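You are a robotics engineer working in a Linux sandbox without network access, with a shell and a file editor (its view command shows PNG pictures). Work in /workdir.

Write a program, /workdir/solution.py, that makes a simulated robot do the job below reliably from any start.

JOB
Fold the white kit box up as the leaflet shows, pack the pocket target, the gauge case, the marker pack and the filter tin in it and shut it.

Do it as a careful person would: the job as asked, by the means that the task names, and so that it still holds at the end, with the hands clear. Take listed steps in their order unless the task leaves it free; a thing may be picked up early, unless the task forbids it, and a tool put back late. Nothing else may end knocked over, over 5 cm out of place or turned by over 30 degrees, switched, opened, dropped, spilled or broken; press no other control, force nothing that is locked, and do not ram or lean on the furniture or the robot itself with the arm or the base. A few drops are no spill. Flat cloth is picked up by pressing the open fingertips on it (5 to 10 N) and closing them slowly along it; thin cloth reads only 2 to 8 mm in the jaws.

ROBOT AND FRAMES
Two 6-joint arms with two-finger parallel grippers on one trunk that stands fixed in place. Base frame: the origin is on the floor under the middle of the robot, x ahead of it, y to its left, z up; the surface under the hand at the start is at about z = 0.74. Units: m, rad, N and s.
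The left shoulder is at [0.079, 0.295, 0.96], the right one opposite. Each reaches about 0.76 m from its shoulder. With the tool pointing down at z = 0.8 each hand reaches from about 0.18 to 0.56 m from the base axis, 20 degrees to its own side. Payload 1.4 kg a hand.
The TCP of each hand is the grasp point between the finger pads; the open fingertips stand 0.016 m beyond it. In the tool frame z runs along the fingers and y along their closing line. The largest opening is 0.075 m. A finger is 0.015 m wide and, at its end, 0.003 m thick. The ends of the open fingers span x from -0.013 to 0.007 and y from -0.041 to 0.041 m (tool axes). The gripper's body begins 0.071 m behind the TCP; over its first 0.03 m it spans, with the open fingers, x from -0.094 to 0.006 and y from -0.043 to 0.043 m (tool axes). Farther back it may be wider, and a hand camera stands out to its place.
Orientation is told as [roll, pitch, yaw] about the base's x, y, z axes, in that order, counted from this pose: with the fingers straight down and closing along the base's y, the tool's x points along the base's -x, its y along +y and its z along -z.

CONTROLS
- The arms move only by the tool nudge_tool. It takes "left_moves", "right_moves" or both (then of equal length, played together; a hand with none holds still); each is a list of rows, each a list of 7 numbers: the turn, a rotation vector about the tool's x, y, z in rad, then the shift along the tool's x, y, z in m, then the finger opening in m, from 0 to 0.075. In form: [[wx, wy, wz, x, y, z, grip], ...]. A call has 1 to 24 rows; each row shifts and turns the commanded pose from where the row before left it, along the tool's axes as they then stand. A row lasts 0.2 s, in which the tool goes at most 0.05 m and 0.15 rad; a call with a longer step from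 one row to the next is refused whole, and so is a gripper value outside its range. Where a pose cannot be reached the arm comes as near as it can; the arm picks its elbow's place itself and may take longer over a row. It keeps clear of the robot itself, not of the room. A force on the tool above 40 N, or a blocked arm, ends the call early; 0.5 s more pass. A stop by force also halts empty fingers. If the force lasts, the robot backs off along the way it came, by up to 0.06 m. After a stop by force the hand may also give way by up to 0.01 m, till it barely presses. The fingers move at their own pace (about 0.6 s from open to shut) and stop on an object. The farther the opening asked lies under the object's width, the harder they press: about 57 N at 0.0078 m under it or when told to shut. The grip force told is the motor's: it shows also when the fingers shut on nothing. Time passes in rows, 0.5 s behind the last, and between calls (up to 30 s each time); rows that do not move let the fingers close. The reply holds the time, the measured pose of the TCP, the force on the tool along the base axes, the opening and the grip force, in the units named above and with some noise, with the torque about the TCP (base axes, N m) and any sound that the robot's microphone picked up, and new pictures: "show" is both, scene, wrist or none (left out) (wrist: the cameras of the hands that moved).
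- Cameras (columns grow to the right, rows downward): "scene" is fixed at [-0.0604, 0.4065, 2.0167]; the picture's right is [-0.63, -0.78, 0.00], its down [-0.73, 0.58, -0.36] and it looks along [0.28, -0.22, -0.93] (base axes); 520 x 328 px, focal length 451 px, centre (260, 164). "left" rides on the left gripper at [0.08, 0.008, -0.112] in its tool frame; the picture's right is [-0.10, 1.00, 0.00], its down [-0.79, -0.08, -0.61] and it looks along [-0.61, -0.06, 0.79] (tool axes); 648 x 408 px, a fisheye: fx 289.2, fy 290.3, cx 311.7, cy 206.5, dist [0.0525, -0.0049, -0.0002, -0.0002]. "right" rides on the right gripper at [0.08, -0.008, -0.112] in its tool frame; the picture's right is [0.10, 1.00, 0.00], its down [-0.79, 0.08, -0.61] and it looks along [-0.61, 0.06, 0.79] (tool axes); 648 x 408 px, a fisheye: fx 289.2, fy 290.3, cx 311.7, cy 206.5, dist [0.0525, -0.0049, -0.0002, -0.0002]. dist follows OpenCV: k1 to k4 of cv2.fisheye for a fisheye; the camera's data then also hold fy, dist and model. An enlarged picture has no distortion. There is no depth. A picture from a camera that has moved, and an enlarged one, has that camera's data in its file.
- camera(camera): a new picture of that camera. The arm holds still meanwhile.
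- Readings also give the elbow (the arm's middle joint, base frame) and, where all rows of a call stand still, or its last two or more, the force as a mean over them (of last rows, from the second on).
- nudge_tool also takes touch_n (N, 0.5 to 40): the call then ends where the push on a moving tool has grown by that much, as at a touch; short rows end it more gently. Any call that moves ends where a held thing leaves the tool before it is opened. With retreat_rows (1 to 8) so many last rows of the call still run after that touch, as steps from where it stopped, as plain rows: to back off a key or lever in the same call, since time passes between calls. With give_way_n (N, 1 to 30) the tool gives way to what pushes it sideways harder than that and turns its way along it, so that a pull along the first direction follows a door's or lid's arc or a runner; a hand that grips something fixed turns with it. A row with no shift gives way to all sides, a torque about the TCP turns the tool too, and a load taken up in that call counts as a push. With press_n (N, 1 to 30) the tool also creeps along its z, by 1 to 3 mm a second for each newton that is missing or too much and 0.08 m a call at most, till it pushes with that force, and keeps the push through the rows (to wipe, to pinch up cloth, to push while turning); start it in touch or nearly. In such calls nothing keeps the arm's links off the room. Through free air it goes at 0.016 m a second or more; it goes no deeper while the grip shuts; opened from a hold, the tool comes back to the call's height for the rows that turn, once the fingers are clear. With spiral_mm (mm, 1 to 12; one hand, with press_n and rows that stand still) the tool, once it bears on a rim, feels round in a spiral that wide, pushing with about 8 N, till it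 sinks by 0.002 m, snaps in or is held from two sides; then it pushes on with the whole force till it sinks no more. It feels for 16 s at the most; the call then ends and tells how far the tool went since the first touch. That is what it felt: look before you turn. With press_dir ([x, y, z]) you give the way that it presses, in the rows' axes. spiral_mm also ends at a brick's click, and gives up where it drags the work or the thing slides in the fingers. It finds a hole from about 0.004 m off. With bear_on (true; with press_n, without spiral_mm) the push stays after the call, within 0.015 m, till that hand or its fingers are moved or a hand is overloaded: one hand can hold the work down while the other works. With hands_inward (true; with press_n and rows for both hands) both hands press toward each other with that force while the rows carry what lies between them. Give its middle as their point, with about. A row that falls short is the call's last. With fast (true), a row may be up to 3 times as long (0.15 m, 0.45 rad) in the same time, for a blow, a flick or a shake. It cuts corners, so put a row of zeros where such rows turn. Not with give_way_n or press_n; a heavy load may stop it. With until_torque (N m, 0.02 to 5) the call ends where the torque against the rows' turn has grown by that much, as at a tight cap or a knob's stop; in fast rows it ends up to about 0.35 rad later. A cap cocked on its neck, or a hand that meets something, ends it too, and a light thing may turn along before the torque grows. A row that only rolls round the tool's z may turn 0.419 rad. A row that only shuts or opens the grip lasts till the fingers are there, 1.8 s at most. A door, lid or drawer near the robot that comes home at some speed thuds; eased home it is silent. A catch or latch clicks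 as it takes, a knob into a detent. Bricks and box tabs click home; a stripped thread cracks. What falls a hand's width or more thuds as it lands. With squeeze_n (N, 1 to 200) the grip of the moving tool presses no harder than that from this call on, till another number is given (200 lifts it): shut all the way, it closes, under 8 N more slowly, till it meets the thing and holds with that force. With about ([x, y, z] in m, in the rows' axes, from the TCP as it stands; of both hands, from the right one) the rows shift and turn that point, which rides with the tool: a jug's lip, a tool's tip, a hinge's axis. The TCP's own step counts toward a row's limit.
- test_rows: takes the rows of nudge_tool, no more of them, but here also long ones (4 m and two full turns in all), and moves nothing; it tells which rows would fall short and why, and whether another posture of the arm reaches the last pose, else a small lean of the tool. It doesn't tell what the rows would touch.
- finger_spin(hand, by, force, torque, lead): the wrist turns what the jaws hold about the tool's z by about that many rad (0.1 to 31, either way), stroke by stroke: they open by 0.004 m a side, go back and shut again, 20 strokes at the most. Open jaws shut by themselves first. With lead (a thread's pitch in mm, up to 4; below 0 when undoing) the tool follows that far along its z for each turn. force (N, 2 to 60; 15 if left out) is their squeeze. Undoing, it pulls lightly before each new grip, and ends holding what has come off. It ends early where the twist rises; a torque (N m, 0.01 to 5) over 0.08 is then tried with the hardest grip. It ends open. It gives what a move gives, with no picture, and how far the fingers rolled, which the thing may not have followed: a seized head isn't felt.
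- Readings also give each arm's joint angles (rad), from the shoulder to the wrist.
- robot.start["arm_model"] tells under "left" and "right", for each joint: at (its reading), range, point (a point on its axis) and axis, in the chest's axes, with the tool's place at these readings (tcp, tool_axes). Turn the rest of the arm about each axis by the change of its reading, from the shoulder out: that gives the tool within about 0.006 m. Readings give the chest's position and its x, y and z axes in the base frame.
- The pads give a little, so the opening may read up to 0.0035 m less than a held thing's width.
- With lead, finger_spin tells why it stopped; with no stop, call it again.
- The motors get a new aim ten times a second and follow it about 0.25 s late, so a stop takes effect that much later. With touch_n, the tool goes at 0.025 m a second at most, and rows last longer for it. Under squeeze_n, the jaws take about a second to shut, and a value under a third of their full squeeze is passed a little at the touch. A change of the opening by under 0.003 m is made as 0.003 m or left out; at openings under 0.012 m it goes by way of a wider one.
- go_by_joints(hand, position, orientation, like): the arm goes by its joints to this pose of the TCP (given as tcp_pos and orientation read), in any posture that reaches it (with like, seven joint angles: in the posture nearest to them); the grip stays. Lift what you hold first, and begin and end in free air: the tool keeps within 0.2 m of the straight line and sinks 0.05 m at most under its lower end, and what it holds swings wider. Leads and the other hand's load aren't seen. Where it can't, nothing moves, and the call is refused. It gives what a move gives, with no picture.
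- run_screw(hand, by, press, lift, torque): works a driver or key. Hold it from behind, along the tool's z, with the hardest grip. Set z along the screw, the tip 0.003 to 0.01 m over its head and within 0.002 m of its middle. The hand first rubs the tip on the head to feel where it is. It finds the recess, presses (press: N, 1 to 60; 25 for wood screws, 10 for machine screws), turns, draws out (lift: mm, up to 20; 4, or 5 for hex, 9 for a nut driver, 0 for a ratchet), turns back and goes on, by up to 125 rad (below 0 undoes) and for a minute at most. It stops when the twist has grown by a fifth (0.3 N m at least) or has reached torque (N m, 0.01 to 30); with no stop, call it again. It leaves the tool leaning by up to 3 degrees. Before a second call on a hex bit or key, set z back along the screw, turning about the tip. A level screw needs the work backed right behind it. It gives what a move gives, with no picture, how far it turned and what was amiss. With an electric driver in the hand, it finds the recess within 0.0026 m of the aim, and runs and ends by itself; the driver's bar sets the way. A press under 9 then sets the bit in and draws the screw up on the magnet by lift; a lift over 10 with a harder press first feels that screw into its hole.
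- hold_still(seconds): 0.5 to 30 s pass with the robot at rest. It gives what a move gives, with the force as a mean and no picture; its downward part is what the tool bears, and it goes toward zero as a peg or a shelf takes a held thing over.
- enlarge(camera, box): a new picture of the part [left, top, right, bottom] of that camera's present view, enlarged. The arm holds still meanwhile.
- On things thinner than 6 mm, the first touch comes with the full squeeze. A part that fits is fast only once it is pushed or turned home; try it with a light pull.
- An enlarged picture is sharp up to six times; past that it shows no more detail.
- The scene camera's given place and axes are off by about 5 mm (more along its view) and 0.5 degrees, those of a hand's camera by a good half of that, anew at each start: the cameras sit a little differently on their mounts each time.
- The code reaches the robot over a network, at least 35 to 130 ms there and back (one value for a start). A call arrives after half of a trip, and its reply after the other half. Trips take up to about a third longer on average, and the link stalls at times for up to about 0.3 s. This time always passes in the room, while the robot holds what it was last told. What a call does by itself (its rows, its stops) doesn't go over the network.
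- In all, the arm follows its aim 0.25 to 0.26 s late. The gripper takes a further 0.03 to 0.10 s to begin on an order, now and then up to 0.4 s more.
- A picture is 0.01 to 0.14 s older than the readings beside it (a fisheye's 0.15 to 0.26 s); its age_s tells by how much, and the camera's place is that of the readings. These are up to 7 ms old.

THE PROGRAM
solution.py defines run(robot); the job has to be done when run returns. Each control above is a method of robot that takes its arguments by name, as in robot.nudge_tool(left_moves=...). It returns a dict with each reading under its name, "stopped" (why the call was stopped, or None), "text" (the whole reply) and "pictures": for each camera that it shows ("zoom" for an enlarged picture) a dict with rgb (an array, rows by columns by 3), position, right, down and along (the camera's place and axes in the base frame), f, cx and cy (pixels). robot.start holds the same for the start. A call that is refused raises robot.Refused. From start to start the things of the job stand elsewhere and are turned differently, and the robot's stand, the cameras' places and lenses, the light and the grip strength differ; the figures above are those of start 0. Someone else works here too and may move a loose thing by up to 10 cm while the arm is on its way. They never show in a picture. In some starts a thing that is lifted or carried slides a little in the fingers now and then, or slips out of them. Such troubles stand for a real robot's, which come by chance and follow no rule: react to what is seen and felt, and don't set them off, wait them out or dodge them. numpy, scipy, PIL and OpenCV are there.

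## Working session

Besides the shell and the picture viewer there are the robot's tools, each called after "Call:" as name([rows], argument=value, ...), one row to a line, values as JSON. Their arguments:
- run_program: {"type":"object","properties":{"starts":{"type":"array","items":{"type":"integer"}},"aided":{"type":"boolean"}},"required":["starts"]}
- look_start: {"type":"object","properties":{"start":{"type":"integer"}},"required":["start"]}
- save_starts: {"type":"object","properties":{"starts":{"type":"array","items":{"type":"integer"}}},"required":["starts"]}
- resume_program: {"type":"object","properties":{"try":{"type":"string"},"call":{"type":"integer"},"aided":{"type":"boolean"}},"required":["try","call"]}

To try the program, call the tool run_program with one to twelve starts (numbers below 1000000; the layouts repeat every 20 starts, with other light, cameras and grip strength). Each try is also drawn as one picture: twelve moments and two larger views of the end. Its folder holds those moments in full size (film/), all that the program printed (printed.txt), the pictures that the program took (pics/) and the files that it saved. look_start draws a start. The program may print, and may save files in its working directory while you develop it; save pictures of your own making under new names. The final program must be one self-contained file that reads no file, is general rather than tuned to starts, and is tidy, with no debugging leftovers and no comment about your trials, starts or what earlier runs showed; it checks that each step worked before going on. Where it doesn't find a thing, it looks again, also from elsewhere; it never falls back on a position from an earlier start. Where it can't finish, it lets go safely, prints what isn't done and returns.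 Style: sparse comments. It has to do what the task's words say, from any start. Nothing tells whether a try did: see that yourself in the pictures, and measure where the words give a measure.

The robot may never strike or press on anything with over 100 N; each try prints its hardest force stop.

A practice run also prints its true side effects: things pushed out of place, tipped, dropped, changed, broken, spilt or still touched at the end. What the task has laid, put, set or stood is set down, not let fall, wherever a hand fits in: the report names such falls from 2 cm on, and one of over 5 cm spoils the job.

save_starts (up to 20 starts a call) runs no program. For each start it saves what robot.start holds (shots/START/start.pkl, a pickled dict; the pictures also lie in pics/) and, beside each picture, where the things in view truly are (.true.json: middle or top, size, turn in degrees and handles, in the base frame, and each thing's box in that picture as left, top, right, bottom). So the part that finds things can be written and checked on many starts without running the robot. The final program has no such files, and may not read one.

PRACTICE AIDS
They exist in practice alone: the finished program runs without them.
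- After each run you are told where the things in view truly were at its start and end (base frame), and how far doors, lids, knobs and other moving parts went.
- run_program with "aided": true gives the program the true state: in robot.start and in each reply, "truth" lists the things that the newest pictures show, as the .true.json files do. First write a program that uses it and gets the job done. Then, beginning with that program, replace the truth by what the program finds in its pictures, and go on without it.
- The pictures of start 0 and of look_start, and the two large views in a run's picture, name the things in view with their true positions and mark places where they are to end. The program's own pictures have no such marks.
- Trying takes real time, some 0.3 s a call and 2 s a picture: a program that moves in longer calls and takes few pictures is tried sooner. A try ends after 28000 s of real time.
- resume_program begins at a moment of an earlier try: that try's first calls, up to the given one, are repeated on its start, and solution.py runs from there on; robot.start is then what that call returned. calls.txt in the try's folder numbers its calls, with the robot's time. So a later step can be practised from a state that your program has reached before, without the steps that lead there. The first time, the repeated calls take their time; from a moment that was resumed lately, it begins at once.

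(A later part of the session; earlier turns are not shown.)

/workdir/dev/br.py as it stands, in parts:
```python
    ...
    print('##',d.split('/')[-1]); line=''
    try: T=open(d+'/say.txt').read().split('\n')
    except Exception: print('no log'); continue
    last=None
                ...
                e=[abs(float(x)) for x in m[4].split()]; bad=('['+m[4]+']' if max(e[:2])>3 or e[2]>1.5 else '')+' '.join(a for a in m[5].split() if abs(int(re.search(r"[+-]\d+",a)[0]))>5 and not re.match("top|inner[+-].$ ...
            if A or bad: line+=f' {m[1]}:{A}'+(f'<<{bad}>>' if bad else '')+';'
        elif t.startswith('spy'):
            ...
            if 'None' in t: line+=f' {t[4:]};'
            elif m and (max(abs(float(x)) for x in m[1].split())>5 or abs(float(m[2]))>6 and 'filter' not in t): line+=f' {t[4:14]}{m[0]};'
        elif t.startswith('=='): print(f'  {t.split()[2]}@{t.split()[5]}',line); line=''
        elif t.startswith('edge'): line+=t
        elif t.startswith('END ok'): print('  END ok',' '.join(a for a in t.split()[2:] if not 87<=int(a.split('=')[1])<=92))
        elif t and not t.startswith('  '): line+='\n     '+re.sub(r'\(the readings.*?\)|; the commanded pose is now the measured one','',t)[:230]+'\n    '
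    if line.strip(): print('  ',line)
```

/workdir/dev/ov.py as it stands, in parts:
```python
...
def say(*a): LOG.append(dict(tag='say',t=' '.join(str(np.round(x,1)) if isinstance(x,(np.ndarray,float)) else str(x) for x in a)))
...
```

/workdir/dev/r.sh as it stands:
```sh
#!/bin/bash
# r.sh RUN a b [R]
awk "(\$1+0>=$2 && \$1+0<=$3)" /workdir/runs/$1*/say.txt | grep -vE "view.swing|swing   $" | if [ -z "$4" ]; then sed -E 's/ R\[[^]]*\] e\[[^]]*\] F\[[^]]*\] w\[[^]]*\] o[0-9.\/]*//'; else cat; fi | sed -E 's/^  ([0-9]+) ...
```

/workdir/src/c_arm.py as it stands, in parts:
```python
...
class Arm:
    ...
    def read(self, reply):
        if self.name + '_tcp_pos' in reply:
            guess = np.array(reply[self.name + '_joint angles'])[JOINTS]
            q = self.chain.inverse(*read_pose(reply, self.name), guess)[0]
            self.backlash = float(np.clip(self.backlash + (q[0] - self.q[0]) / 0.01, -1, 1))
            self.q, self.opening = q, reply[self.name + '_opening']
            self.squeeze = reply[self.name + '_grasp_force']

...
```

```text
truly, at the end (base frame, m): white kit box middle [0.382, 0.054, 0.741], turned -3.0 degrees; pocket target middle [0.338, 0.024, 0.751], turned -93.0 degrees; white kit box inside top [0.382, 0.055, 0.743], turned -3.0 degrees; gauge case middle [0.347, 0.086, 0.753], turned -94.0 degrees; marker pack middle [0.428, 0.085, 0.752], turned -93.0 degrees; filter tin middle [0.432, 0.015, 0.752], turned -93.0 degrees; white kit box lid flap middle [0.381, 0.042, 0.936], turned to 50.3 degrees (shut 90.0, open 0.0); white kit box lid middle [0.385, 0.101, 0.861], turned to 28.2 degrees (shut 90.0, open 0.0); white kit box wall top middle [0.377, -0.03, 0.79], turned to 86.8 degrees (shut 90.0, open 0.0); white kit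 box front wall middle [0.377, -0.033, 0.766], turned to 89.4 degrees (shut 90.0, open 0.0); white kit box left lid wing middle [0.298, 0.088, 0.855], turned to 94.4 degrees (shut 90.0, open 0.0); white kit box inner wall middle [0.377, -0.026, 0.766], turned to 92.3 degrees (shut 90.0, open 0.0); white kit box right lid wing middle [0.468, 0.078, 0.855], turned to 96.5 degrees (shut 90.0, open 0.0); white kit box back wall middle [0.387, 0.14, 0.766], turned to 90.5 degrees (shut 90.0, open 0.0); white kit box left back ear middle [0.323, 0.141, 0.765], turned to 90.0 degrees (shut 90.0, open 0.0); white kit box right back ear middle [0.451, 0.133, 0.765], turned to 90.0 degrees (shut 90.0, open 0.0)
truly, parts that move: white kit box right lid wing turns from 90 (shut) to 0 (open) degrees: 0 at the start, 0 to 172 on the way, 96.5 at the end; white kit box right back ear turns from 90 (shut) to 0 (open) degrees: 0 at the start, -54.4 to 155.1 on the way, 90 at the end; white kit box lid turns from 90 (shut) to 0 (open) degrees: 0 at the start, -4.1 to 28.7 on the way, 28.2 at the end; white kit box back wall turns from 90 (shut) to 0 (open) degrees: -0 at the start, -1.3 to 90.5 on the way, 90.5 at the end; white kit box right side turns from 90 (shut) to 0 (open) degrees: 0 at the start, 0 to 156.5 on the way, 91.1 at the end; white kit box lid flap turns from 90 (shut) to 0 (open) degrees: 0 at the start, -0.1 to 126.8 on the way, 50.3 at the end; white kit box left lid wing turns from 90 (shut) to 0 (open) degrees: 0 at the start, 0 to 169.3 on the way, 94.4 at the end; white kit box left back ear turns from 90 (shut) to 0 (open) degrees: 0 at the start, -76.5 to 153.9 on the way, 90 at the end

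start 113: the program ran to its end; ended at 1472 s after 643 calls; force stops 1, the hardest at 40 N; side effects: kit box lid is still touched; kit target was dropped, not set down; pocket target was let fall 5 cm into its place; marker pack was let fall 5 cm into its place; picture: runs/107_start113/film.png
truly, at the start (base frame, m): white kit box middle [0.402, 0.173, 0.741], turned 176.0 degrees; pocket target middle [0.343, -0.234, 0.752], turned -90.0 degrees; white kit box inside top [0.402, 0.171, 0.743], turned 176.0 degrees; gauge case middle [0.343, -0.31, 0.754], turned -90.0 degrees; marker pack middle [0.447, -0.234, 0.753], turned -90.0 degrees; filter tin middle [0.447, -0.31, 0.753], turned -90.0 degrees; white kit box lid flap middle [0.377, -0.144, 0.741], turned to 0.0 degrees (shut 90.0, open 0.0); kit goods tray middle [0.395, -0.272, 0.746], turned -90.0 degrees; white kit box right back ear middle [0.278, 0.072, 0.741], turned to 0.0 degrees (shut 90.0, open 0.0); white kit box right lid wing middle [0.28, -0.038, 0.741], turned to 0.0 degrees (shut 90.0, open 0.0); white kit box lid middle [0.385, -0.043, 0.741], turned to 0.0 degrees (shut 90.0, open 0.0); white kit box back wall middle [0.393, 0.062, 0.741], turned to -0.0 degrees (shut 90.0, open 0.0); white kit box right side middle [0.287, 0.182, 0.741], turned to 0.0 degrees (shut 90.0, open 0.0); white kit box left lid wing middle [0.49, -0.054, 0.741], turned to 0.0 degrees (shut 90.0, open 0.0); white kit box left back ear middle [0.509, 0.054, 0.741], turned to 0.0 degrees (shut 90.0, open 0.0); white kit box right front ear middle [0.296, 0.294, 0.741], turned to -0.0 degrees (shut 90.0, open 0.0)
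truly, at the end (base frame, m): white kit box middle [0.386, 0.057, 0.741], turned -2.0 degrees; pocket target middle [0.345, 0.028, 0.751], turned -92.0 degrees; white kit box inside top [0.386, 0.059, 0.743], turned -2.0 degrees; gauge case middle [0.352, 0.091, 0.753], turned -92.0 degrees; marker pack middle [0.434, 0.093, 0.752], turned -91.0 degrees; filter tin middle [0.438, 0.021, 0.752], turned -92.0 degrees; white kit box lid flap middle [0.386, 0.045, 0.936], turned to 49.6 degrees (shut 90.0, open 0.0); white kit box lid middle [0.388, 0.104, 0.861], turned to 28.4 degrees (shut 90.0, open 0.0); white kit box wall top middle [0.383, -0.026, 0.79], turned to 85.3 degrees (shut 90.0, open 0.0); white kit box front wall middle [0.382, -0.029, 0.766], turned to 89.4 degrees (shut 90.0, open 0.0); white kit box inner wall middle [0.383, -0.022, 0.766], turned to 93.9 degrees (shut 90.0, open 0.0); white kit box left lid wing middle [0.301, 0.09, 0.855], turned to 92.3 degrees (shut 90.0, open 0.0); white kit box right lid wing middle [0.472, 0.083, 0.855], turned to 95.7 degrees (shut 90.0, open 0.0); white kit box back wall middle [0.39, 0.144, 0.766], turned to 90.5 degrees (shut 90.0, open 0.0); white kit box left back ear middle [0.326, 0.143, 0.765], turned to 90.0 degrees (shut 90.0, open 0.0); white kit box right back ear middle [0.454, 0.138, 0.765], turned to 90.0 degrees (shut 90.0, open 0.0)
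truly, parts that move: white kit box lid flap turns from 90 (shut) to 0 (open) degrees: 0 at the start, -0.1 to 127.5 on the way, 49.6 at the end; white kit box right back ear turns from 90 (shut) to 0 (open) degrees: 0 at the start, -30.7 to 155 on the way, 90 at the end; white kit box right lid wing turns from 90 (shut) to 0 (open) degrees: 0 at the start, 0 to 172 on the way, 95.7 at the end; white kit box lid turns from 90 (shut) to 0 (open) degrees: 0 at the start, -4.3 to 29.3 on the way, 28.4 at the end; white kit box back wall turns from 90 (shut) to 0 (open) degrees: -0 at the start, -1.2 to 90.5 on the way, 90.5 at the end; white kit box right side turns from 90 (shut) to 0 (open) degrees: 0 at the start, 0 to 148.9 on the way, 89.9 at the end; white kit box left lid wing turns from 90 (shut) to 0 (open) degrees: 0 at the start, 0 to 165 on the way, 92.3 at the end; white kit box left back ear turns from 90 (shut) to 0 (open) degrees: 0 at the start, -74.9 to 153.5 on the way, 90 at the end

start 117: the program ran to its end; ended at 1348 s after 560 calls; force stops 1, the hardest at 40 N; side effects: kit box lid is still touched; kit gauges was dropped, not set down; gauge case was let fall 5 cm into its place; picture: runs/107_start117/film.png
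truly, at the start (base frame, m): white kit box middle [0.394, 0.13, 0.741], turned -162.0 degrees; pocket target middle [0.343, -0.284, 0.752], turned -90.0 degrees; white kit box inside top [0.394, 0.128, 0.743], turned -162.0 degrees; gauge case middle [0.343, -0.36, 0.754], turned -90.0 degrees; marker pack middle [0.447, -0.284, 0.753], turned -90.0 degrees; filter tin middle [0.447, -0.36, 0.753], turned -90.0 degrees; kit goods tray middle [0.395, -0.322, 0.746], turned -90.0 degrees; white kit box right back ear middle [0.319, -0.011, 0.741], turned to 0.0 degrees (shut 90.0, open 0.0); white kit box right side middle [0.284, 0.094, 0.741], turned to 0.0 degrees (shut 90.0, open 0.0); white kit box back wall middle [0.428, 0.025, 0.741], turned to -0.0 degrees (shut 90.0, open 0.0); white kit box right lid wing middle [0.362, -0.112, 0.741], turned to 0.0 degrees (shut 90.0, open 0.0); white kit box right front ear middle [0.249, 0.2, 0.741], turned to -0.0 degrees (shut 90.0, open 0.0); white kit box lid flap middle [0.493, -0.172, 0.741], turned to 0.0 degrees (shut 90.0, open 0.0); white kit box lid middle [0.461, -0.076, 0.741], turned to 0.0 degrees (shut 90.0, open 0.0); white kit box front wall middle [0.359, 0.235, 0.741], turned to -0.0 degrees (shut 90.0, open 0.0); white kit box wall top middle [0.351, 0.261, 0.741], turned to -0.0 degrees (shut 90.0, open 0.0)
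truly, at the end (base frame, m): white kit box middle [0.395, 0.059, 0.741], turned 1.0 degrees; pocket target middle [0.355, 0.028, 0.751], turned -90.0 degrees; white kit box inside top [0.395, 0.06, 0.743], turned 1.0 degrees; gauge case middle [0.356, 0.093, 0.753], turned -91.0 degrees; marker pack middle [0.438, 0.099, 0.752], turned -89.0 degrees; filter tin middle [0.451, 0.03, 0.752], turned -89.0 degrees; white kit box lid flap middle [0.396, 0.046, 0.935], turned to 49.4 degrees (shut 90.0, open 0.0); white kit box lid middle [0.395, 0.105, 0.861], turned to 28.8 degrees (shut 90.0, open 0.0); white kit box wall top middle [0.396, -0.025, 0.79], turned to 81.1 degrees (shut 90.0, open 0.0); white kit box front wall middle [0.396, -0.028, 0.766], turned to 89.5 degrees (shut 90.0, open 0.0); white kit box inner wall middle [0.396, -0.021, 0.767], turned to 97.9 degrees (shut 90.0, open 0.0); white kit box left lid wing middle [0.309, 0.086, 0.854], turned to 92.6 degrees (shut 90.0, open 0.0); white kit box right lid wing middle [0.48, 0.088, 0.854], turned to 95.6 degrees (shut 90.0, open 0.0); white kit box back wall middle [0.394, 0.145, 0.766], turned to 90.5 degrees (shut 90.0, open 0.0); white kit box left back ear middle [0.33, 0.141, 0.766], turned to 90.1 degrees (shut 90.0, open 0.0); white kit box right back ear middle [0.459, 0.143, 0.766], turned to 90.0 degrees (shut 90.0, open 0.0)
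truly, parts that move: white kit box right back ear turns from 90 (shut) to 0 (open) degrees: 0 at the start, -77.8 to 155.2 on the way, 90 at the end; white kit box right side turns from 90 (shut) to 0 (open) degrees: 0 at the start, 0 to 162.6 on the way, 89.8 at the end; white kit box back wall turns from 90 (shut) to 0 (open) degrees: -0 at the start, -1.7 to 90.5 on the way, 90.5 at the end; white kit box right lid wing turns from 90 (shut) to 0 (open) degrees: 0 at the start, 0 to 172 on the way, 95.6 at the end; white kit box right front ear turns from 90 (shut) to 0 (open) degrees: -0 at the start, -77.5 to 155 on the way, 89.6 at the end; white kit box lid flap turns from 90 (shut) to 0 (open) degrees: 0 at the start, -0.1 to 128.4 on the way, 49.4 at the end; white kit box lid turns from 90 (shut) to 0 (open) degrees: 0 at the start, -0.5 to 29.4 on the way, 28.8 at the end; white kit box front wall turns from 90 (shut) to 0 (open) degrees: -0 at the start, -0.3 to 90.6 on the way, 89.5 at the end

start 101: the program ran to its end; ended at 1122 s after 475 calls; force stops 2, the hardest at 40 N; side effects: kit box is still touched; kit box flap is still touched; picture: runs/107_start101/film.png
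truly, at the start (base frame, m): white kit box middle [0.402, 0.318, 0.741], turned 177.0 degrees; pocket target middle [0.343, -0.084, 0.752], turned -90.0 degrees; white kit box inside top [0.402, 0.316, 0.743], turned 177.0 degrees; gauge case middle [0.343, -0.16, 0.754], turned -90.0 degrees; marker pack middle [0.447, -0.084, 0.753], turned -90.0 degrees; filter tin middle [0.447, -0.16, 0.753], turned -90.0 degrees; white kit box right back ear middle [0.281, 0.214, 0.741], turned to 0.0 degrees (shut 90.0, open 0.0); white kit box back wall middle [0.396, 0.207, 0.741], turned to -0.0 degrees (shut 90.0, open 0.0); white kit box right side middle [0.287, 0.324, 0.741], turned to 0.0 degrees (shut 90.0, open 0.0); white kit box right lid wing middle [0.285, 0.104, 0.741], turned to 0.0 degrees (shut 90.0, open 0.0); white kit box lid middle [0.391, 0.102, 0.741], turned to 0.0 degrees (shut 90.0, open 0.0); white kit box left back ear middle [0.512, 0.201, 0.741], turned to 0.0 degrees (shut 90.0, open 0.0); white kit box left side middle [0.518, 0.311, 0.741], turned to 0.0 degrees (shut 90.0, open 0.0); white kit box left lid wing middle [0.496, 0.093, 0.741], turned to 0.0 degrees (shut 90.0, open 0.0); white kit box right front ear middle [0.293, 0.436, 0.741], turned to -0.0 degrees (shut 90.0, open 0.0); white kit box front wall middle [0.408, 0.428, 0.741], turned to -0.0 degrees (shut 90.0, open 0.0)
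truly, at the end (base frame, m): white kit box middle [0.39, 0.062, 0.742], turned -1.0 degrees; pocket target middle [0.343, -0.084, 0.752], turned -90.0 degrees; white kit box inside top [0.39, 0.064, 0.743], turned -1.0 degrees; gauge case middle [0.343, -0.16, 0.754], turned -90.0 degrees; marker pack middle [0.447, -0.084, 0.753], turned -90.0 degrees; filter tin middle [0.447, -0.16, 0.753], turned -90.0 degrees; white kit box lid flap middle [0.391, 0.134, 0.97], turned to 26.6 degrees (shut 90.0, open 0.0); white kit box left side middle [0.298, 0.063, 0.766], turned to 90.5 degrees (shut 90.0, open 0.0); white kit box inner wall middle [0.389, -0.018, 0.767], turned to 96.4 degrees (shut 90.0, open 0.0); white kit box front wall middle [0.388, -0.025, 0.766], turned to 89.4 degrees (shut 90.0, open 0.0); white kit box wall top middle [0.388, -0.021, 0.79], turned to 82.7 degrees (shut 90.0, open 0.0); white kit box back wall middle [0.391, 0.15, 0.766], turned to 85.9 degrees (shut 90.0, open 0.0); white kit box left front ear middle [0.326, -0.02, 0.765], turned to 89.6 degrees (shut 90.0, open 0.0); white kit box left back ear middle [0.326, 0.146, 0.766], turned to 89.4 degrees (shut 90.0, open 0.0); white kit box right side middle [0.481, 0.061, 0.766], turned to 90.1 degrees (shut 90.0, open 0.0); white kit box lid middle [0.391, 0.148, 0.872], turned to 6.9 degrees (shut 90.0, open 0.0)
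truly, parts that move: white kit box right back ear turns from 90 (shut) to 0 (open) degrees: 0 at the start, -49.1 to 154.8 on the way, 88.4 at the end; white kit box back wall turns from 90 (shut) to 0 (open) degrees: -0 at the start, -1.3 to 87.6 on the way, 85.9 at the end; white kit box right side turns from 90 (shut) to 0 (open) degrees: 0 at the start, 0 to 154.9 on the way, 90.1 at the end; white kit box right lid wing turns from 90 (shut) to 0 (open) degrees: 0 at the start, 0 to 172 on the way, 97.1 at the end; white kit box lid turns from 90 (shut) to 0 (open) degrees: 0 at the start, -0.6 to 6.9 on the way, 6.9 at the end; white kit box left back ear turns from 90 (shut) to 0 (open) degrees: 0 at the start, -75.1 to 155.2 on the way, 89.4 at the end; white kit box left side turns from 90 (shut) to 0 (open) degrees: 0 at the start, 0 to 162.5 on the way, 90.5 at the end; white kit box left lid wing turns from 90 (shut) to 0 (open) degrees: 0 at the start, 0 to 169.4 on the way, 94 at the end
Not done: the back wall is not up

start 103: the program ran to its end; ended at 1638 s after 681 calls; force stops 2, the hardest at 40 N; side effects: kit box lid is still touched; picture: runs/107_start103/film.png
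truly, at the start (base frame, m): white kit box middle [0.465, 0.198, 0.741], turned -179.0 degrees; pocket target middle [0.392, -0.186, 0.752], turned -89.0 degrees; white kit box inside top [0.465, 0.196, 0.743], turned -179.0 degrees; gauge case middle [0.393, -0.262, 0.754], turned -89.0 degrees; marker pack middle [0.496, -0.185, 0.753], turned -89.0 degrees; filter tin middle [0.497, -0.261, 0.753], turned -89.0 degrees; white kit box right back ear middle [0.351, 0.086, 0.741], turned to 0.0 degrees (shut 90.0, open 0.0); white kit box right side middle [0.349, 0.196, 0.741], turned to 0.0 degrees (shut 90.0, open 0.0); white kit box back wall middle [0.466, 0.087, 0.741], turned to -0.0 degrees (shut 90.0, open 0.0); kit goods tray middle [0.445, -0.223, 0.746], turned -89.0 degrees; white kit box right lid wing middle [0.362, -0.023, 0.741], turned to 0.0 degrees (shut 90.0, open 0.0); white kit box right front ear middle [0.348, 0.309, 0.741], turned to -0.0 degrees (shut 90.0, open 0.0); white kit box lid flap middle [0.469, -0.119, 0.741], turned to 0.0 degrees (shut 90.0, open 0.0); white kit box lid middle [0.468, -0.018, 0.741], turned to 0.0 degrees (shut 90.0, open 0.0); white kit box front wall middle [0.463, 0.309, 0.741], turned to -0.0 degrees (shut 90.0, open 0.0); white kit box wall top middle [0.463, 0.336, 0.741], turned to -0.0 degrees (shut 90.0, open 0.0)
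truly, at the end (base frame, m): white kit box middle [0.395, 0.071, 0.741], turned -3.0 degrees; pocket target middle [0.354, 0.043, 0.751], turned -94.0 degrees; white kit box inside top [0.395, 0.073, 0.743], turned -3.0 degrees; gauge case middle [0.358, 0.108, 0.753], turned -92.0 degrees; marker pack middle [0.44, 0.106, 0.752], turned -92.0 degrees; filter tin middle [0.444, 0.039, 0.752], turned -92.0 degrees; white kit box lid flap middle [0.394, 0.06, 0.936], turned to 50.2 degrees (shut 90.0, open 0.0); white kit box lid middle [0.397, 0.118, 0.861], turned to 28.2 degrees (shut 90.0, open 0.0); white kit box wall top middle [0.391, -0.012, 0.79], turned to 80.0 degrees (shut 90.0, open 0.0); white kit box front wall middle [0.391, -0.016, 0.766], turned to 89.5 degrees (shut 90.0, open 0.0); white kit box left lid wing middle [0.31, 0.104, 0.855], turned to 92.9 degrees (shut 90.0, open 0.0); white kit box inner wall middle [0.391, -0.009, 0.767], turned to 99.0 degrees (shut 90.0, open 0.0); white kit box right lid wing middle [0.481, 0.096, 0.855], turned to 96.6 degrees (shut 90.0, open 0.0); white kit box back wall middle [0.399, 0.157, 0.766], turned to 90.5 degrees (shut 90.0, open 0.0); white kit box left back ear middle [0.335, 0.157, 0.765], turned to 90.0 degrees (shut 90.0, open 0.0); white kit box right back ear middle [0.463, 0.151, 0.765], turned to 90.0 degrees (shut 90.0, open 0.0)
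truly, parts that move: white kit box right back ear turns from 90 (shut) to 0 (open) degrees: 0 at the start, -43.6 to 155.2 on the way, 90 at the end; white kit box right side turns from 90 (shut) to 0 (open) degrees: 0 at the start, 0 to 153.2 on the way, 90.3 at the end; white kit box back wall turns from 90 (shut) to 0 (open) degrees: -0 at the start, -1 to 90.5 on the way, 90.5 at the end; white kit box right lid wing turns from 90 (shut) to 0 (open) degrees: 0 at the start, 0 to 172 on the way, 96.6 at the end; white kit box right front ear turns from 90 (shut) to 0 (open) degrees: -0 at the start, -43.2 to 155.2 on the way, 89.6 at the end; white kit box lid flap turns from 90 (shut) to 0 (open) degrees: 0 at the start, -0.1 to 129.6 on the way, 50.2 at the end; white kit box lid turns from 90 (shut) to 0 (open) degrees: 0 at the start, -0.7 to 28.6 on the way, 28.2 at the end; white kit box front wall turns from 90 (shut) to 0 (open) degrees: -0 at the start, -0.4 to 90.7 on the way, 89.5 at the end

start 107: the program ran to its end; ended at 1148 s after 460 calls; force stops 0; side effects: kit box lid is still touched; picture: runs/107_start107/film.png
truly, at the start (base frame, m): white kit box middle [0.4, 0.323, 0.741], turned 157.0 degrees; pocket target middle [0.343, -0.084, 0.752], turned -90.0 degrees; white kit box inside top [0.4, 0.321, 0.743], turned 157.0 degrees; gauge case middle [0.343, -0.16, 0.754], turned -90.0 degrees; marker pack middle [0.447, -0.084, 0.753], turned -90.0 degrees; filter tin middle [0.447, -0.16, 0.753], turned -90.0 degrees; white kit box right lid wing middle [0.217, 0.163, 0.741], turned to 0.0 degrees (shut 90.0, open 0.0); white kit box right back ear middle [0.251, 0.267, 0.741], turned to 0.0 degrees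 (shut 90.0, open 0.0); white kit box lid middle [0.315, 0.124, 0.741], turned to 0.0 degrees (shut 90.0, open 0.0); white kit box back wall middle [0.357, 0.221, 0.741], turned to -0.0 degrees (shut 90.0, open 0.0); white kit box lid flap middle [0.275, 0.031, 0.741], turned to 0.0 degrees (shut 90.0, open 0.0); kit goods tray middle [0.395, -0.122, 0.746], turned -90.0 degrees; white kit box right side middle [0.294, 0.368, 0.741], turned to 0.0 degrees (shut 90.0, open 0.0); white kit box left lid wing middle [0.411, 0.08, 0.741], turned to 0.0 degrees (shut 90.0, open 0.0); white kit box left back ear middle [0.463, 0.176, 0.741], turned to 0.0 degrees (shut 90.0, open 0.0); white kit box left side middle [0.507, 0.277, 0.741], turned to 0.0 degrees (shut 90.0, open 0.0)
truly, at the end (base frame, m): white kit box middle [0.398, 0.062, 0.741], turned 0.0 degrees; pocket target middle [0.356, 0.031, 0.751], turned -90.0 degrees; white kit box inside top [0.398, 0.063, 0.743], turned 0.0 degrees; gauge case middle [0.362, 0.093, 0.753], turned -90.0 degrees; marker pack middle [0.445, 0.097, 0.752], turned -90.0 degrees; filter tin middle [0.45, 0.028, 0.752], turned -90.0 degrees; white kit box lid flap middle [0.398, 0.049, 0.936], turned to 49.0 degrees (shut 90.0, open 0.0); white kit box lid middle [0.398, 0.108, 0.861], turned to 28.5 degrees (shut 90.0, open 0.0); white kit box wall top middle [0.398, -0.022, 0.79], turned to 86.0 degrees (shut 90.0, open 0.0); kit goods tray middle [0.395, -0.122, 0.746], turned -90.0 degrees; white kit box front wall middle [0.398, -0.025, 0.766], turned to 89.4 degrees (shut 90.0, open 0.0); white kit box inner wall middle [0.398, -0.018, 0.766], turned to 93.1 degrees (shut 90.0, open 0.0); white kit box left lid wing middle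 [0.313, 0.09, 0.855], turned to 94.2 degrees (shut 90.0, open 0.0); white kit box right lid wing middle [0.483, 0.091, 0.855], turned to 96.9 degrees (shut 90.0, open 0.0); white kit box back wall middle [0.398, 0.148, 0.766], turned to 90.5 degrees (shut 90.0, open 0.0); white kit box left back ear middle [0.334, 0.145, 0.765], turned to 90.0 degrees (shut 90.0, open 0.0)
truly, parts that move: white kit box right lid wing turns from 90 (shut) to 0 (open) degrees: 0 at the start, 0 to 172 on the way, 96.9 at the end; white kit box right back ear turns from 90 (shut) to 0 (open) degrees: 0 at the start, -78.7 to 155.7 on the way, 89.8 at the end; white kit box lid turns from 90 (shut) to 0 (open) degrees: 0 at the start, -0.5 to 28.9 on the way, 28.5 at the end; white kit box back wall turns from 90 (shut) to 0 (open) degrees: -0 at the start, -0.9 to 90.5 on the way, 90.5 at the end; white kit box lid flap turns from 90 (shut) to 0 (open) degrees: 0 at the start, -0.1 to 127.7 on the way, 49 at the end; white kit box right side turns from 90 (shut) to 0 (open) degrees: 0 at the start, 0 to 162.8 on the way, 90.3 at the end; white kit box left lid wing turns from 90 (shut) to 0 (open) degrees: 0 at the start, 0 to 168.6 on the way, 94.2 at the end; white kit box left back ear turns from 90 (shut) to 0 (open) degrees: 0 at the start, -76.4 to 153.4 on the way, 90 at the end

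start 108: the program ran to its end; ended at 1628 s after 738 calls; force stops 5, the hardest at 42 N; side effects: marker pack was let fall 5 cm into its place; picture: runs/107_start108/film.png
truly, at the start (base frame, m): white kit box middle [0.4, 0.28, 0.741], turned -165.0 degrees; pocket target middle [0.343, -0.134, 0.752], turned -90.0 degrees; white kit box inside top [0.4, 0.278, 0.743], turned -165.0 degrees; gauge case middle [0.343, -0.21, 0.754], turned -90.0 degrees; marker pack middle [0.447, -0.134, 0.753], turned -90.0 degrees; filter tin middle [0.447, -0.21, 0.753], turned -90.0 degrees; kit goods tray middle [0.395, -0.172, 0.746], turned -90.0 degrees; white kit box right back ear middle [0.316, 0.144, 0.741], turned to 0.0 degrees (shut 90.0, open 0.0); white kit box right side middle [0.288, 0.25, 0.741], turned to 0.0 degrees (shut 90.0, open 0.0); white kit box right lid wing middle [0.354, 0.041, 0.741], turned to 0.0 degrees (shut 90.0, open 0.0); white kit box lid flap middle [0.481, -0.027, 0.741], turned to 0.0 degrees (shut 90.0, open 0.0); white kit box back wall middle [0.428, 0.173, 0.741], turned to -0.0 degrees (shut 90.0, open 0.0); white kit box lid middle [0.455, 0.071, 0.741], turned to 0.0 degrees (shut 90.0, open 0.0); white kit box right front ear middle [0.259, 0.359, 0.741], turned to -0.0 degrees (shut 90.0, open 0.0); white kit box front wall middle [0.371, 0.387, 0.741], turned to -0.0 degrees (shut 90.0, open 0.0); white kit box left back ear middle [0.54, 0.203, 0.741], turned to 0.0 degrees (shut 90.0, open 0.0)
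truly, at the end (base frame, m): white kit box middle [0.393, 0.072, 0.741], turned -1.0 degrees; pocket target middle [0.352, 0.041, 0.751], turned -92.0 degrees; white kit box inside top [0.393, 0.074, 0.743], turned -1.0 degrees; gauge case middle [0.356, 0.104, 0.753], turned -92.0 degrees; marker pack middle [0.452, 0.102, 0.765], turned -93.0 degrees; white kit box right side middle [0.485, 0.07, 0.766], turned to 89.0 degrees (shut 90.0, open 0.0); white kit box right back ear middle [0.46, 0.154, 0.766], turned to 89.6 degrees (shut 90.0, open 0.0); white kit box wall top middle [0.391, -0.012, 0.79], turned to 86.9 degrees (shut 90.0, open 0.0); white kit box inner wall middle [0.392, -0.008, 0.766], turned to 92.2 degrees (shut 90.0, open 0.0); white kit box back wall middle [0.396, 0.177, 0.757], turned to 39.1 degrees (shut 90.0, open 0.0); white kit box front wall middle [0.391, -0.015, 0.766], turned to 89.4 degrees (shut 90.0, open 0.0); white kit box left back ear middle [0.331, 0.157, 0.766], turned to 89.6 degrees (shut 90.0, open 0.0); white kit box left side middle [0.302, 0.074, 0.766], turned to 89.8 degrees (shut 90.0, open 0.0); white kit box right lid wing middle [0.482, 0.248, 0.839], turned to 95.8 degrees (shut 90.0, open 0.0); white kit box lid middle [0.397, 0.259, 0.823], turned to -0.3 degrees (shut 90.0, open 0.0); white kit box left lid wing middle [0.312, 0.252, 0.839], turned to 94.7 degrees (shut 90.0, open 0.0)
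truly, parts that move: white kit box right back ear turns from 90 (shut) to 0 (open) degrees: 0 at the start, -18.6 to 155.4 on the way, 89.6 at the end; white kit box right side turns from 90 (shut) to 0 (open) degrees: 0 at the start, 0 to 144.4 on the way, 89 at the end; white kit box right lid wing turns from 90 (shut) to 0 (open) degrees: 0 at the start, 0 to 171.9 on the way, 95.8 at the end; white kit box lid flap turns from 90 (shut) to 0 (open) degrees: 0 at the start, -1.5 to 128.1 on the way, 49.5 at the end; white kit box back wall turns from 90 (shut) to 0 (open) degrees: -0 at the start, -1.2 to 89 on the way, 39.1 at the end; white kit box lid turns from 90 (shut) to 0 (open) degrees: 0 at the start, -3.9 to 0.6 on the way, -0.3 at the end; white kit box right front ear turns from 90 (shut) to 0 (open) degrees: -0 at the start, -18.3 to 155 on the way, 89.6 at the end; white kit box front wall turns from 90 (shut) to 0 (open) degrees: -0 at the start, -0.5 to 92.1 on the way, 89.4 at the end
Not done: the marker pack is out of reach
```

```bash
cd /workdir/dev; grep -A12 "END CRASH" ../runs/107_start104/say.txt | tail -4; python3 - <<'E'
import re
s=open('br.py').read()
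s=s.replace("""        elif t and not t.startswith('  '): line+=""","""        elif t.startswith('FAULT'):
            w=re.findall(r"'(\\w+)'",t); w=[x for x in w if x not in('line','play','pinch','side','tuck','front')]; r=re.search(r'row (\\d+)',t)
            kind=next((b for a,b in(('CHAOS','X'),('DROP','DROP'),('40 N','40N'),('outside','blkO'),('blocked','blk'),('left the tool','slip'),('robot\\'s body','body')) if a in t),' '.join(t.split()[3:10]))
            line+=f' !{t.split()[1]}{kind}:{".".join(w[:2])}{"r"+r[1] if r else ""}'
        elif t and not t.startswith('  '): line+=""")
s=s.replace("if A or bad: line+=","bad=re.sub(r'fearL\\+1\\d|sideL\\+[678]|back\\+[45]\\d','',bad).strip()\n            if A or bad: line+=")
s=s.replace(">5 or abs(float(m[2]))>6 and 'filter' not in t)",">11 or abs(float(m[2]))>11 and 'filter' not in t)")
s=s.replace("elif t.startswith('=='): print(","elif t.startswith('==') and len(sys.argv)>2 and not re.search(sys.argv[2],line): line=''\n        elif t.startswith('=='): print(")
s=s.replace("T=open(d+'/say.txt').read().split('\\n')","T=open(d+'/say.txt').read().split('END CRASH')[0].split('\\n')")
open('br.py','w').write(s)
E
python3 br.py 107 '!|\{' | cut -c1-1300
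```

```text
    self.line(left, [self.on_lid(deg, S, 160 / S) for deg, S in stages[first < 100:] if deg > first], step=0.01, rest=1)
                                                                ~~~~~~^^^^^^^^^^^^^^
TypeError: slice indices must be integers or None or have an __index__ method

10:06:57
## 107_start111
  sides@130  leve 39:sideR=18; take !4340N:taker2 take carr flat 66:sideR=85; carr leve !85blkO:leverr3 91:sideL=18; take flat 105:sideL=83; crus 118:sideL=92; carr
    leve 206:inner=14; take rais !219X:raise_frontr10 230:front=45 inner=42 sideL=86; roll !244X:roll_inr4 255:front=52 inner=68 sideL=90<<inner-11>>; roll !260X:roll_inr4 271:<<inner-11>>; roll !278X:roll_inr2 289:inner=64<<inner-15>>; roll seat !302blk:seat_tabsr5 313:front=54 inner=40<<sideR+17>>; roll !326X:roll_inr4 337:inner=51<<fearR-8>>; roll !349X:roll_inr5 360:front=46 inner=82<<front-7 inner+22>>; roll seat !372blk:seat_tabsr5 383:front=55 inner=41<<sideR+18>>; roll !388X:roll_inr4 399:inner=51<<sideR+17>>; roll !406X:roll_inr5 417:front=48 inner=81<<inner+25 sideR+15 fearR-9>>; roll seat !430blk:seat_tabsr3 442:front=55 inner=40<<sideR+18>>; !443the left hand cannot reach [0.418 0.48:roll_in.swing 451:<<sideR+18>>; !452the left hand cannot reach [0.418 0.48:roll_in.swing 460:<<sideR+18>>; !461the left hand cannot reach [0.418 0.48:roll_in.swing 469:<<sideR+18>>; !470the left hand cannot reach [0.418 0.48:roll_in.swing 478:<<sideR+18>>; !479the left hand cannot reach [0.418 0.48:roll_in.swing 487:<<sideR+18>>; !488the left hand cannot reach [0.418 0.48:roll_in.swing 496:<<sideR+18>>; !497the left hand cannot reach [0.418 0.48:roll_in.swing 505:<<sideR+18>>; !506the left hand cannot reach [0.418 0.48:roll_in.swing
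     END FAILED 508 Unfinished('the tabs of the front wall are not in') ['front_wall', 'repeat', 'repeat']
    
## 107_start103
  lid_creases@595  leve 407:wingR=4; !410X:lever.swingr2 leve leve 438:wingR=16; take leve 462:wingR=18; take flat 475:wingR=98; carr leve !49740N:leverr2 503:wingL=18; take flat 517:wingL=95; leve 529:flap=19; take carr leve 568:flap=21; take !57440N:taker1 580:flap=27; take over 595:flap=69;
    lowe
## 107_start113
  sides@107  leve 39:sideL=18; take carr flat !50blkO:flattenr6 56:sideL=76; crus 69:sideL=94; carr 81:sideL=90; leve 93:sideR=19; take flat 107:sideR=89;
  ears@194  swin 126:fearL=88; swin 139:fearR=89; swin !153X:ear.swing_earr2 165:bearR=89; swin !169X:ear.swing_earr1 swin 194:bearL=89;
  front_wall@399  leve !206X:leverr4 217:inner=13; take rais !231X:raise_front.let_gor1 242:front=46 inner=41 sideL=85; roll !252X:roll_inr2 263:front=49 inner=58 sideL=90<<inner-15>>; roll !270X:roll_inr6 281:<<inner-14>>; roll !295X:roll_inr1 306:front=51 inner=66<<inner-13>>; roll seat !319blk:seat_tabsr4 330:inner=49<<sideR+18 fearR+10>>; roll !34140N:roll_inr3 352:fearR=92; roll !356X:roll_inr2 roll seat CLICK@391 395:front=90 inner=90;
  lid_creases@509  leve 431:wingR=17; take flat 444:wingR=97; leve 456:wingL=20; take flat 469:wingL=94; leve 481:flap=19; take over !490X:overfoldr1 496:flap=55; take over 509:flap=68;
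  pack@618  !544DROP:put !556DROP:put !592DROP:put
    !627X:lid.lower_lidr2 lowe
## 107_start114
  sides@158  leve 39:sideL=9; leve 51:sideL=18; take carr flat !61blkO:flattenr6 67:sideL=76; crus 80:sideL=94; carr 92:sideL=91; leve 104:sideR=18; take !111X:take.set_gripr2 117:sideR=47; take carr flat 134:sideR=74; crus 146:sideR=93; carr
    leve 235:inner=10; take rais 251:front=45 inner=42; roll !262X:roll_inr3 273:front=50 inner=59<<inner-18>>; roll seat 313:front=55 inner=79; roll !318X:roll_inr3 roll !333slip:roll_inr5 344:inner=71; roll !353X:roll_inr1 roll !368slip:roll_inr4 roll !383slip:roll_inr4 roll seat !406X:seat_tabsr1 !420X:roll_in.swingr6 roll !433slip:roll_inr4 roll !448slip:roll_inr4 roll !463slip:roll_inr4 !477X:roll_in.swingr3 roll !491X:roll_inr2 roll seat 536:front=47 inner=75; roll !547X:roll_inr4 558:front=53 inner=71; roll seat !583X:seat_tabsr1 594:inner=76; roll seat !624X:seat_tabsr2
     END FAILED 628 Unfinished('the tabs of the front wall are not in') ['front_wall', 'repeat', 'repeat']
    
## 107_start104
  sides@142  leve 39:sideR=17; take !4340N:taker2 take carr flat 66:sideR=88; carr leve 90:sideL=11; leve !9640N:leverr6 102:sideL=17; take flat !110blkO:flattenr6 116:sideL=77; crus !124X:crushr12 130:sideL=89; carr
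  ears@212  swin !159X:ear.swing_earr3 170:fearL=89; swin 183:fearR=89; swin 199:bearR=89; swin 212:bearL=89;
  front_wall@300  leve 227:inner=12; take 238:inner=27<<fearL+9>>; take rais 255:front=46 inner=40 sideL=85; roll !261X:roll_inr4 272:inner=46; roll seat CLICK@291 296:front=90 inner=99 sideL=91;
  pack@491  !441DROP:put !477DROP:put
    lowe
## 107_start107
  sides@131  leve 39:sideL=9; leve 51:sideL=12; take carr flat !61blkO:flattenr6 67:sideL=76; crus 80:sideL=95; carr 92:sideL=91; leve 104:sideR=19; take flat 118:sideR=82; crus 131:sideR=96;
  front_wall@270  leve 208:inner=12; take rais !215X:raise_frontr2 226:inner=42; take rais 242:front=48 sideL=84; roll seat CLICK@261 266:front=90 inner=99 sideL=90;
    !444X:lid.lower_lidr9 lowe
## 107_start109
  sides@142  leve 39:sideL=17; take !45X:taker8 51:sideL=38; take carr flat 69:sideL=84; crus 82:sideL=95; carr 94:sideL=90; leve !9940N:leverr1 leve !11040N:leverr2 leve 128:sideR=17; take flat 142:sideR=89;
    leve 218:inner=10; take rais !233X:raise_front.let_gor3 242:front=45 inner=41 sideL=86; roll !247X:roll_inr1 roll seat !281X:seat_tabsr1 292:front=54 inner=76 sideL=91; roll !302X:roll_inr3 313:inner=73; roll seat 347:front=48; roll seat !369X:seat_tabsr5 380:front=53; roll !389X:roll_inr1 roll seat !419X:seat_tabsr2 !433X:roll_in.swingr5 roll seat !461X:seat_tabsr3 roll !476slip:roll_inr4 roll seat !500X:seat_tabsr3 roll !515slip:roll_inr4 roll seat !558X:seat_tabsr3 roll !580X:roll_inr3 roll seat roll !634X:roll_inr2 roll seat !670X:seat_tabsr3 roll !685X:roll_inr14
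     END FAILED 689 Unfinished('the tabs of the front wall are not in') ['front_wall', 'repeat', 'repeat']
    
## 107_start115
  sides@168  leve !3240N:leverr2 leve !4340N:leverr5 leve 61:sideR=17; take carr flat 78:sideR=85; crus 90:sideR=93; carr leve 114:sideL=12; take !120X:taker12 126:sideL=44; take carr flat !137blkO:flattenr6 143:sideL=75; crus 156:sideL=94; carr 168:sideL=90;
  ears@260  swin 187:fearL=88; swin 201:fearR=89; swin !207body:ear.swing_earr4 swin !222body:ear.swing_earr4 swin 247:bearR=89; swin 260:bearL=89;
  front_wall@381  leve 275:inner=14; take rais !287X:raise_frontr4 298:front=36 inner=81 sideL=86<<front-9 inner+31>>; roll !307X:roll_inr4 318:front=46 inner=46 sideR=86; roll !322X:roll_inr4 roll !342X:roll_inr1 353:inner=50<<inner-10>>; roll seat CLICK@372 377:inner=97 sideR=91 sideL=91;
    leve 413:wingR=17; take 424:wingR=35; take flat !431slip:flattenr6 take !443X:taker10 449:wingR=40; take flat 463:wingR=77; crus 474:wingR=99; leve !477body:leverr1 leve !486body:leverr1 leve !495body:leverr1 leve !504body:leverr1 leve !513body:leverr1 leve !522body:leverr1 leve !531body:leverr1 leve !540body:leverr1 leve !549body:leverr1 leve !558body:leverr1 leve !567body:leverr1 leve !576body:leverr1 leve !585body:leverr1 leve !594body:leverr1 leve !603body:leverr1 !611body:lever.swingr3
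     END FAILED 613 Unfinished('a wing does not stand') ['lid_creases', 'repeat', 'repeat']
    
## 107_start117
  sides@143  leve 39:sideL=18; take !4240N:taker4 take 59:sideL=36; take carr flat 79:sideL=83; crus 92:sideL=95; carr 104:sideL=90; leve 116:sideR=19; take flat 130:sideR=82; crus 143:sideR=96;
  front_wall@326  leve 220:inner=11; take rais 238:front=43 inner=43 sideL=84; roll !247X:roll_inr1 258:front=46 inner=52; roll !265X:roll_inr5 276:front=36 inner=86<<front-10 inner+28>>; roll seat !288X:seat_tabsr5 299:front=49 inner=33<<sideR+15 fearR+10>>; roll seat CLICK@318 322:inner=90;
  pack@532  !481DROP:put 484 gauge  None ; !494DROP:put
    lowe !542X:lid.lower_lidr1 lowe
## 107_start108
  sides@147  leve 39:sideL=19; take 50:sideL=36; take carr flat !61blkO:flattenr6 67:sideL=75; crus 80:sideL=95; carr 92:sideL=91; leve !9740N:leverr2 !106X:lever.swingr1 leve !11540N:leverr2 leve 133:sideR=17; take flat 147:sideR=87;
  front_wall@497  leve 223:inner=12; take rais 239:front=47 inner=42 sideL=86; roll !254X:roll_inr1 265:front=53 inner=73 sideL=90; roll !269slip:roll_inr4 roll !289X:roll_inr2 300:inner=57 sideR=83; roll !310X:roll_inr1 321:inner=69 sideR=87; roll !331X:roll_inr2 342:inner=57 sideR=81<<fearR+6>>; roll seat !360stopped in row 2 (left hand): the:seat_tabsr2 371:inner=66 sideR=87; roll seat !383blk:seat_tabsr5 394:inner=41<<sideR+18>>; roll seat !411stopped in row 4 (left hand): the:seat_tabsr4 422:front=47 inner=81<<front-6 inner+24>>; roll seat !435blk:seat_tabsr3 447:front=55 inner=37<<sideR+19 fearR+9>>; roll !459X:roll_inr1 470:inner=51 sideR=85; roll seat CLICK@488 493:front=91 inner=99 sideR=91;
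    !662X:putr4 !676DROP:put !686slip:putr5 694 markerERR [-14 1 0] 3; !697slip:putr5 701 markerERR [8 9 -13] 36; 704 markerERR [13 4 -13] 0; 705 marker None ; 707 marker None ; 708 marker None ; 709 markerERR [11 11 -13] 39; 712 markerERR [11 3 -13] 0; 713 marker None ; 715 marker None ; 716 marker None ; 717 markerERR [9 10 -13] 36; 720 markerERR [14 3 -13] 0; 721 marker None ; 723 marker None ; 724 marker None ; 725 markerERR [9 9 -13] 36; 728 markerERR [15 3 -13] -6; 729 marker None ; 731 marker None ; 732 marker None ; 733 markerERR [9 8 -13] 36; 736 markerERR [14 3 -13] 0;
     END FAILED 736 Unfinished('the marker pack is out of reach') ['pack', 'repeat', 'repeat', 'put', 'reach_for']
    
## 107_start116
  front_wall@496  leve 208:inner=12; take rais 226:front=46 inner=42 sideL=86; roll !243X:roll_inr1 254:front=53 inner=70 sideL=92; roll seat !268X:seat_tabsr2 279:front=46 inner=74; roll seat !300X:seat_tabsr2 311:front=53; roll !320X:roll_inr3 roll !335X:roll_inr6 roll seat 380:front=49; roll seat roll seat !42840N:seat_tabsr3 440:front=54 inner=61<<sideR+19>>; roll !448X:roll_inr2 459:inner=57<<sideR+19 fearR+11>>; roll seat CLICK@487 492:front=90 inner=100;
  pack@670  !633X:put.reach_forr1
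    lowe
## 107_start101
  sides@139  leve !34blkO:leverr3 40:sideL=10; leve !46blkO:leverr6 52:sideL=17; take flat !59blkO:flattenr6 65:sideL=76; crus 78:sideL=95; carr 90:sideL=91; leve !9540N:leverr2 leve 113:sideR=18; take flat 127:sideR=83; crus 139:sideR=92;
  front_wall@308  leve 215:inner=11; take rais 231:front=47 inner=42 sideL=85; roll !235X:roll_inr3 roll !251X:roll_inr2 262:inner=45; roll !267X:roll_inr5 roll seat CLICK@299 304:front=90 inner=100 sideL=91;
  lid_creases@413  leve 340:wingR=12; take flat 353:wingR=99; leve !35840N:leverr2 leve 376:wingL=19; take flat 389:wingL=96; leve 401:flap=19; take over 413:flap=69;
    lift !428X:back.lift_lidr1 !435right hand out of reach, approached as:back.lookr1 !442right hand out of reach, approached as:back.lookr1 !449right hand out of reach, approached as:back.lookr1 !456right hand out of reach, approached as:back.lookr1 !463right hand out of reach, approached as:back.lookr1
     END FAILED 469 Unfinished('the back wall is not up') ['back_wall', 'repeat', 'repeat']
    
```

```bash
cd /workdir/dev; for r in 104 113 117 108; do echo "# $r"; grep -E "DROP|put.set_grip|^spy|put R" ../runs/107_start$r/say.txt | awk '/DROP/{p=9} p>0{print; p--}' | sed -E 's/ e\[.*w\[[^]]*\]//; s/^FAULT ([0-9]+) pack/F \1/' | cut -c1-100 | head -22; done; ./r.sh 107_start101 426 440 R
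```

```text
# 104
F 441 DROP 0.3 ['put', 'line']
spy 444 gauge  ('[385 -155 743]', 0) ERR [2 5 -5] 0
spy 447 gauge  ('[388 -160 743]', 177) ERR [4 0 -5] -3
spy 448 gauge  ('[387 -159 743]', 177) ERR [4 1 -5] -3
  449 pack.put R[0 -225 7] o58.0/0   
  450 put.set_grip R[-0 -225 6] o44.7/23 gauge[376 -164 758 -92 12]  
  451 pack.put R[-39 32 60] o44.7/23 gauge[340 95 812 -90 12]  
  452 pack.put R[-40 31 5] o44.7/23 gauge[340 95 757 -90 12]  
  453 put.set_grip R[-41 27 6] o56.6/0 gauge[340 96 753 -91 0]  
F 477 DROP 0.3 ['put', 'line']
spy 480 filter ('[486 -170 743]', 0) ERR [-0 2 -1] 1
spy 483 filter ('[484 -171 743]', 0) ERR [-3 1 -1] 1
spy 484 filter ('[484 -171 743]', 0) ERR [-2 1 -1] 1
  485 pack.put R[98 -237 13] o61.0/0   
  486 put.set_grip R[100 -234 12] o44.2/22 filte[480 -172 753 -90 0]  
  487 pack.put R[49 -32 63] o44.2/22 filte[432 29 804 -92 1]  
  488 pack.put R[48 -33 12] o44.2/23 filte[431 29 753 -92 1]  
  489 put.set_grip R[48 -33 13] o56.1/0   
# 113
F 544 DROP 0.3 ['put', 'line']
spy 547 pocket ('[345 -147 743]', 0) ERR [0 -1 3] 1
spy 550 pocket ('[346 -145 743]', 0) ERR [1 1 3] 1
spy 551 pocket ('[347 -145 743]', 0) ERR [2 1 3] 1
  552 pack.put R[-38 -213 8] o60.0/0   
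  553 put.set_grip R[-39 -211 7] o43.2/27   
  554 pack.put R[-41 -29 67] o43.2/26 pocke[350 31 807 -92 0]  
  555 put.set_grip R[-42 -29 67] o70.2/0 pocke[350 31 751 -92 0]  
  556 put.set_grip R[-43 -28 67] o0.0/26   
F 556 DROP 1.0 ['put', 'line']
spy 559 pocket ('[349 35 743]', 177) ERR [0 -2 0] -1
spy 562 pocket ('[350 38 743]', 177) ERR [1 1 0] -1
spy 563 pocket ('[351 38 743]', 177) ERR [2 1 0] -1
  564 pack.put R[-38 -29 6] o59.7/0   
  565 put.set_grip R[-39 -28 6] o43.5/27   
  566 pack.put R[-41 -26 65] o43.5/27 pocke[347 32 810 -91 0]  
  567 pack.put R[-42 -28 6] o43.5/27 pocke[345 31 751 -91 0]  
  568 put.set_grip R[-42 -29 6] o55.5/0   
F 592 DROP 1.0 ['put', 'line']
spy 595 marker ('[430 100 743]', 81) ERR [-0 3 0] -7
spy 598 marker ('[432 98 743]', 0) ERR [2 1 0] 2
spy 599 marker ('[428 98 743]', 87) ERR [-2 1 0] -1
# 117
F 481 DROP 1.0 ['put', 'line']
spy 484 gauge  None 
spy 485 gauge  ('[339 99 743]', 0) ERR [-0 2 0] 0
spy 488 gauge  ('[342 97 743]', 177) ERR [3 0 0] -3
spy 489 gauge  ('[343 97 743]', 0) ERR [4 1 0] 0
  490 pack.put R[-40 34 7] o57.6/0   
  491 put.set_grip R[-40 34 6] o41.8/22 gauge[355 94 753 -91 0]  
  492 pack.put R[-41 34 61] o41.8/22 gauge[354 93 809 -89 1]  
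  493 put.set_grip R[-41 34 61] o69.8/0 gauge[354 93 753 -89 0]  
F 494 DROP 1.0 ['put', 'line']
spy 497 gauge  ('[343 101 743]', 9) ERR [4 3 0] 8
spy 500 gauge  ('[339 98 743]', 3) ERR [-0 0 0] 2
spy 501 gauge  ('[342 97 743]', 3) ERR [3 -1 0] 2
  502 pack.put R[-40 33 7] o57.8/0   
  503 put.set_grip R[-40 32 6] o42.0/21   
  504 pack.put R[-41 33 62] o42.0/21 gauge[354 92 809 -90 1]  
  505 pack.put R[-40 34 6] o42.0/22 gauge[355 94 753 -90 0]  
  506 put.set_grip R[-40 30 6] o53.9/0   
# 108
F 676 DROP 1.0 ['put', 'line']
spy 679 marker ('[434 99 743]', 81) ERR [-5 2 0] -7
spy 682 marker ('[434 97 743]', 0) ERR [-5 -0 0] 2
spy 683 marker ('[441 99 743]', 0) ERR [2 2 0] 2
  684 pack.put R[46 35 6] o59.5/0   
  685 put.set_grip R[46 35 6] o43.7/25   
  686 pack.put R[52 36 66] o10.0/0 marke[435 105 752 -93 0]  !! stopped in row 5 (right hand): the h
spy 690 marker ('[436 98 743]', 87) ERR [-1 0 0] 0
spy 693 marker ('[433 99 743]', 0) ERR [-4 1 0] 3
428 lift_lid L[1 67 230] e[0 1 0] F[0 0 0] w[0 0 0] o1.9/54   !! row 1
429 rise R[-3 -1 6] e[-1 -1 -1] F[0 0 -4] w[0 0 0] o0.0/39   
430 rise R[-2 -1 7] e[1 -1 0] F[0 0 0] w[0 0 0] o0.0/39   !! right hand out of reach, approached as far as the arm can: row 1 (row 1: the arm would meet the other arm; sh
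431 set_grip R[-3 -1 7] e[0 -1 0] F[0 0 1] w[0 0 0] o20.0/0   
432 rise R[-3 -1 7] e[1 -1 0] F[0 0 0] w[0 0 0] o20.0/0   !! right hand out of reach, approached as far as the arm can: row 1 (row 1: the arm would meet the other arm; sh
433 set_grip R[-4 0 7] e[0 0 0] F[0 0 0] w[0 0 0] o40.0/0   
434 rise R[-4 0 7] e[1 -1 0] F[0 0 0] w[0 0 0] o40.0/0   !! right hand out of reach, approached as far as the arm can: row 1 (row 1: the arm would meet the other arm; sho
435 rise R[-4 0 7] e[1 -1 0] F[0 0 0] w[0 0 0] o40.0/0   !! right hand out of reach, approached as far as the arm can: row 1 (row 1: the arm would meet the other arm; sho
436 set_grip R[-7 1 7] e[-2 0 0] F[1 0 0] w[0 0 0] o59.9/0 BOX[389 65 -1]  
437 rise R[-7 1 7] e[1 -1 0] F[0 0 0] w[0 0 0] o59.9/0   !! right hand out of reach, approached as far as the arm can: row 1 (row 1: the arm would meet the other arm; sho
438 set_grip R[-8 0 7] e[0 -1 0] F[0 0 -1] w[0 0 0] o75.1/0   
439 rise R[-8 0 7] e[1 -1 0] F[0 0 0] w[0 0 0] o75.1/0   !! right hand out of reach, approached as far as the arm can: row 1 (row 1: the arm would meet the other arm; sho
440 set_grip R[-8 0 7] e[1 -1 0] F[0 0 0] w[0 0 0] o75.1/0   
```

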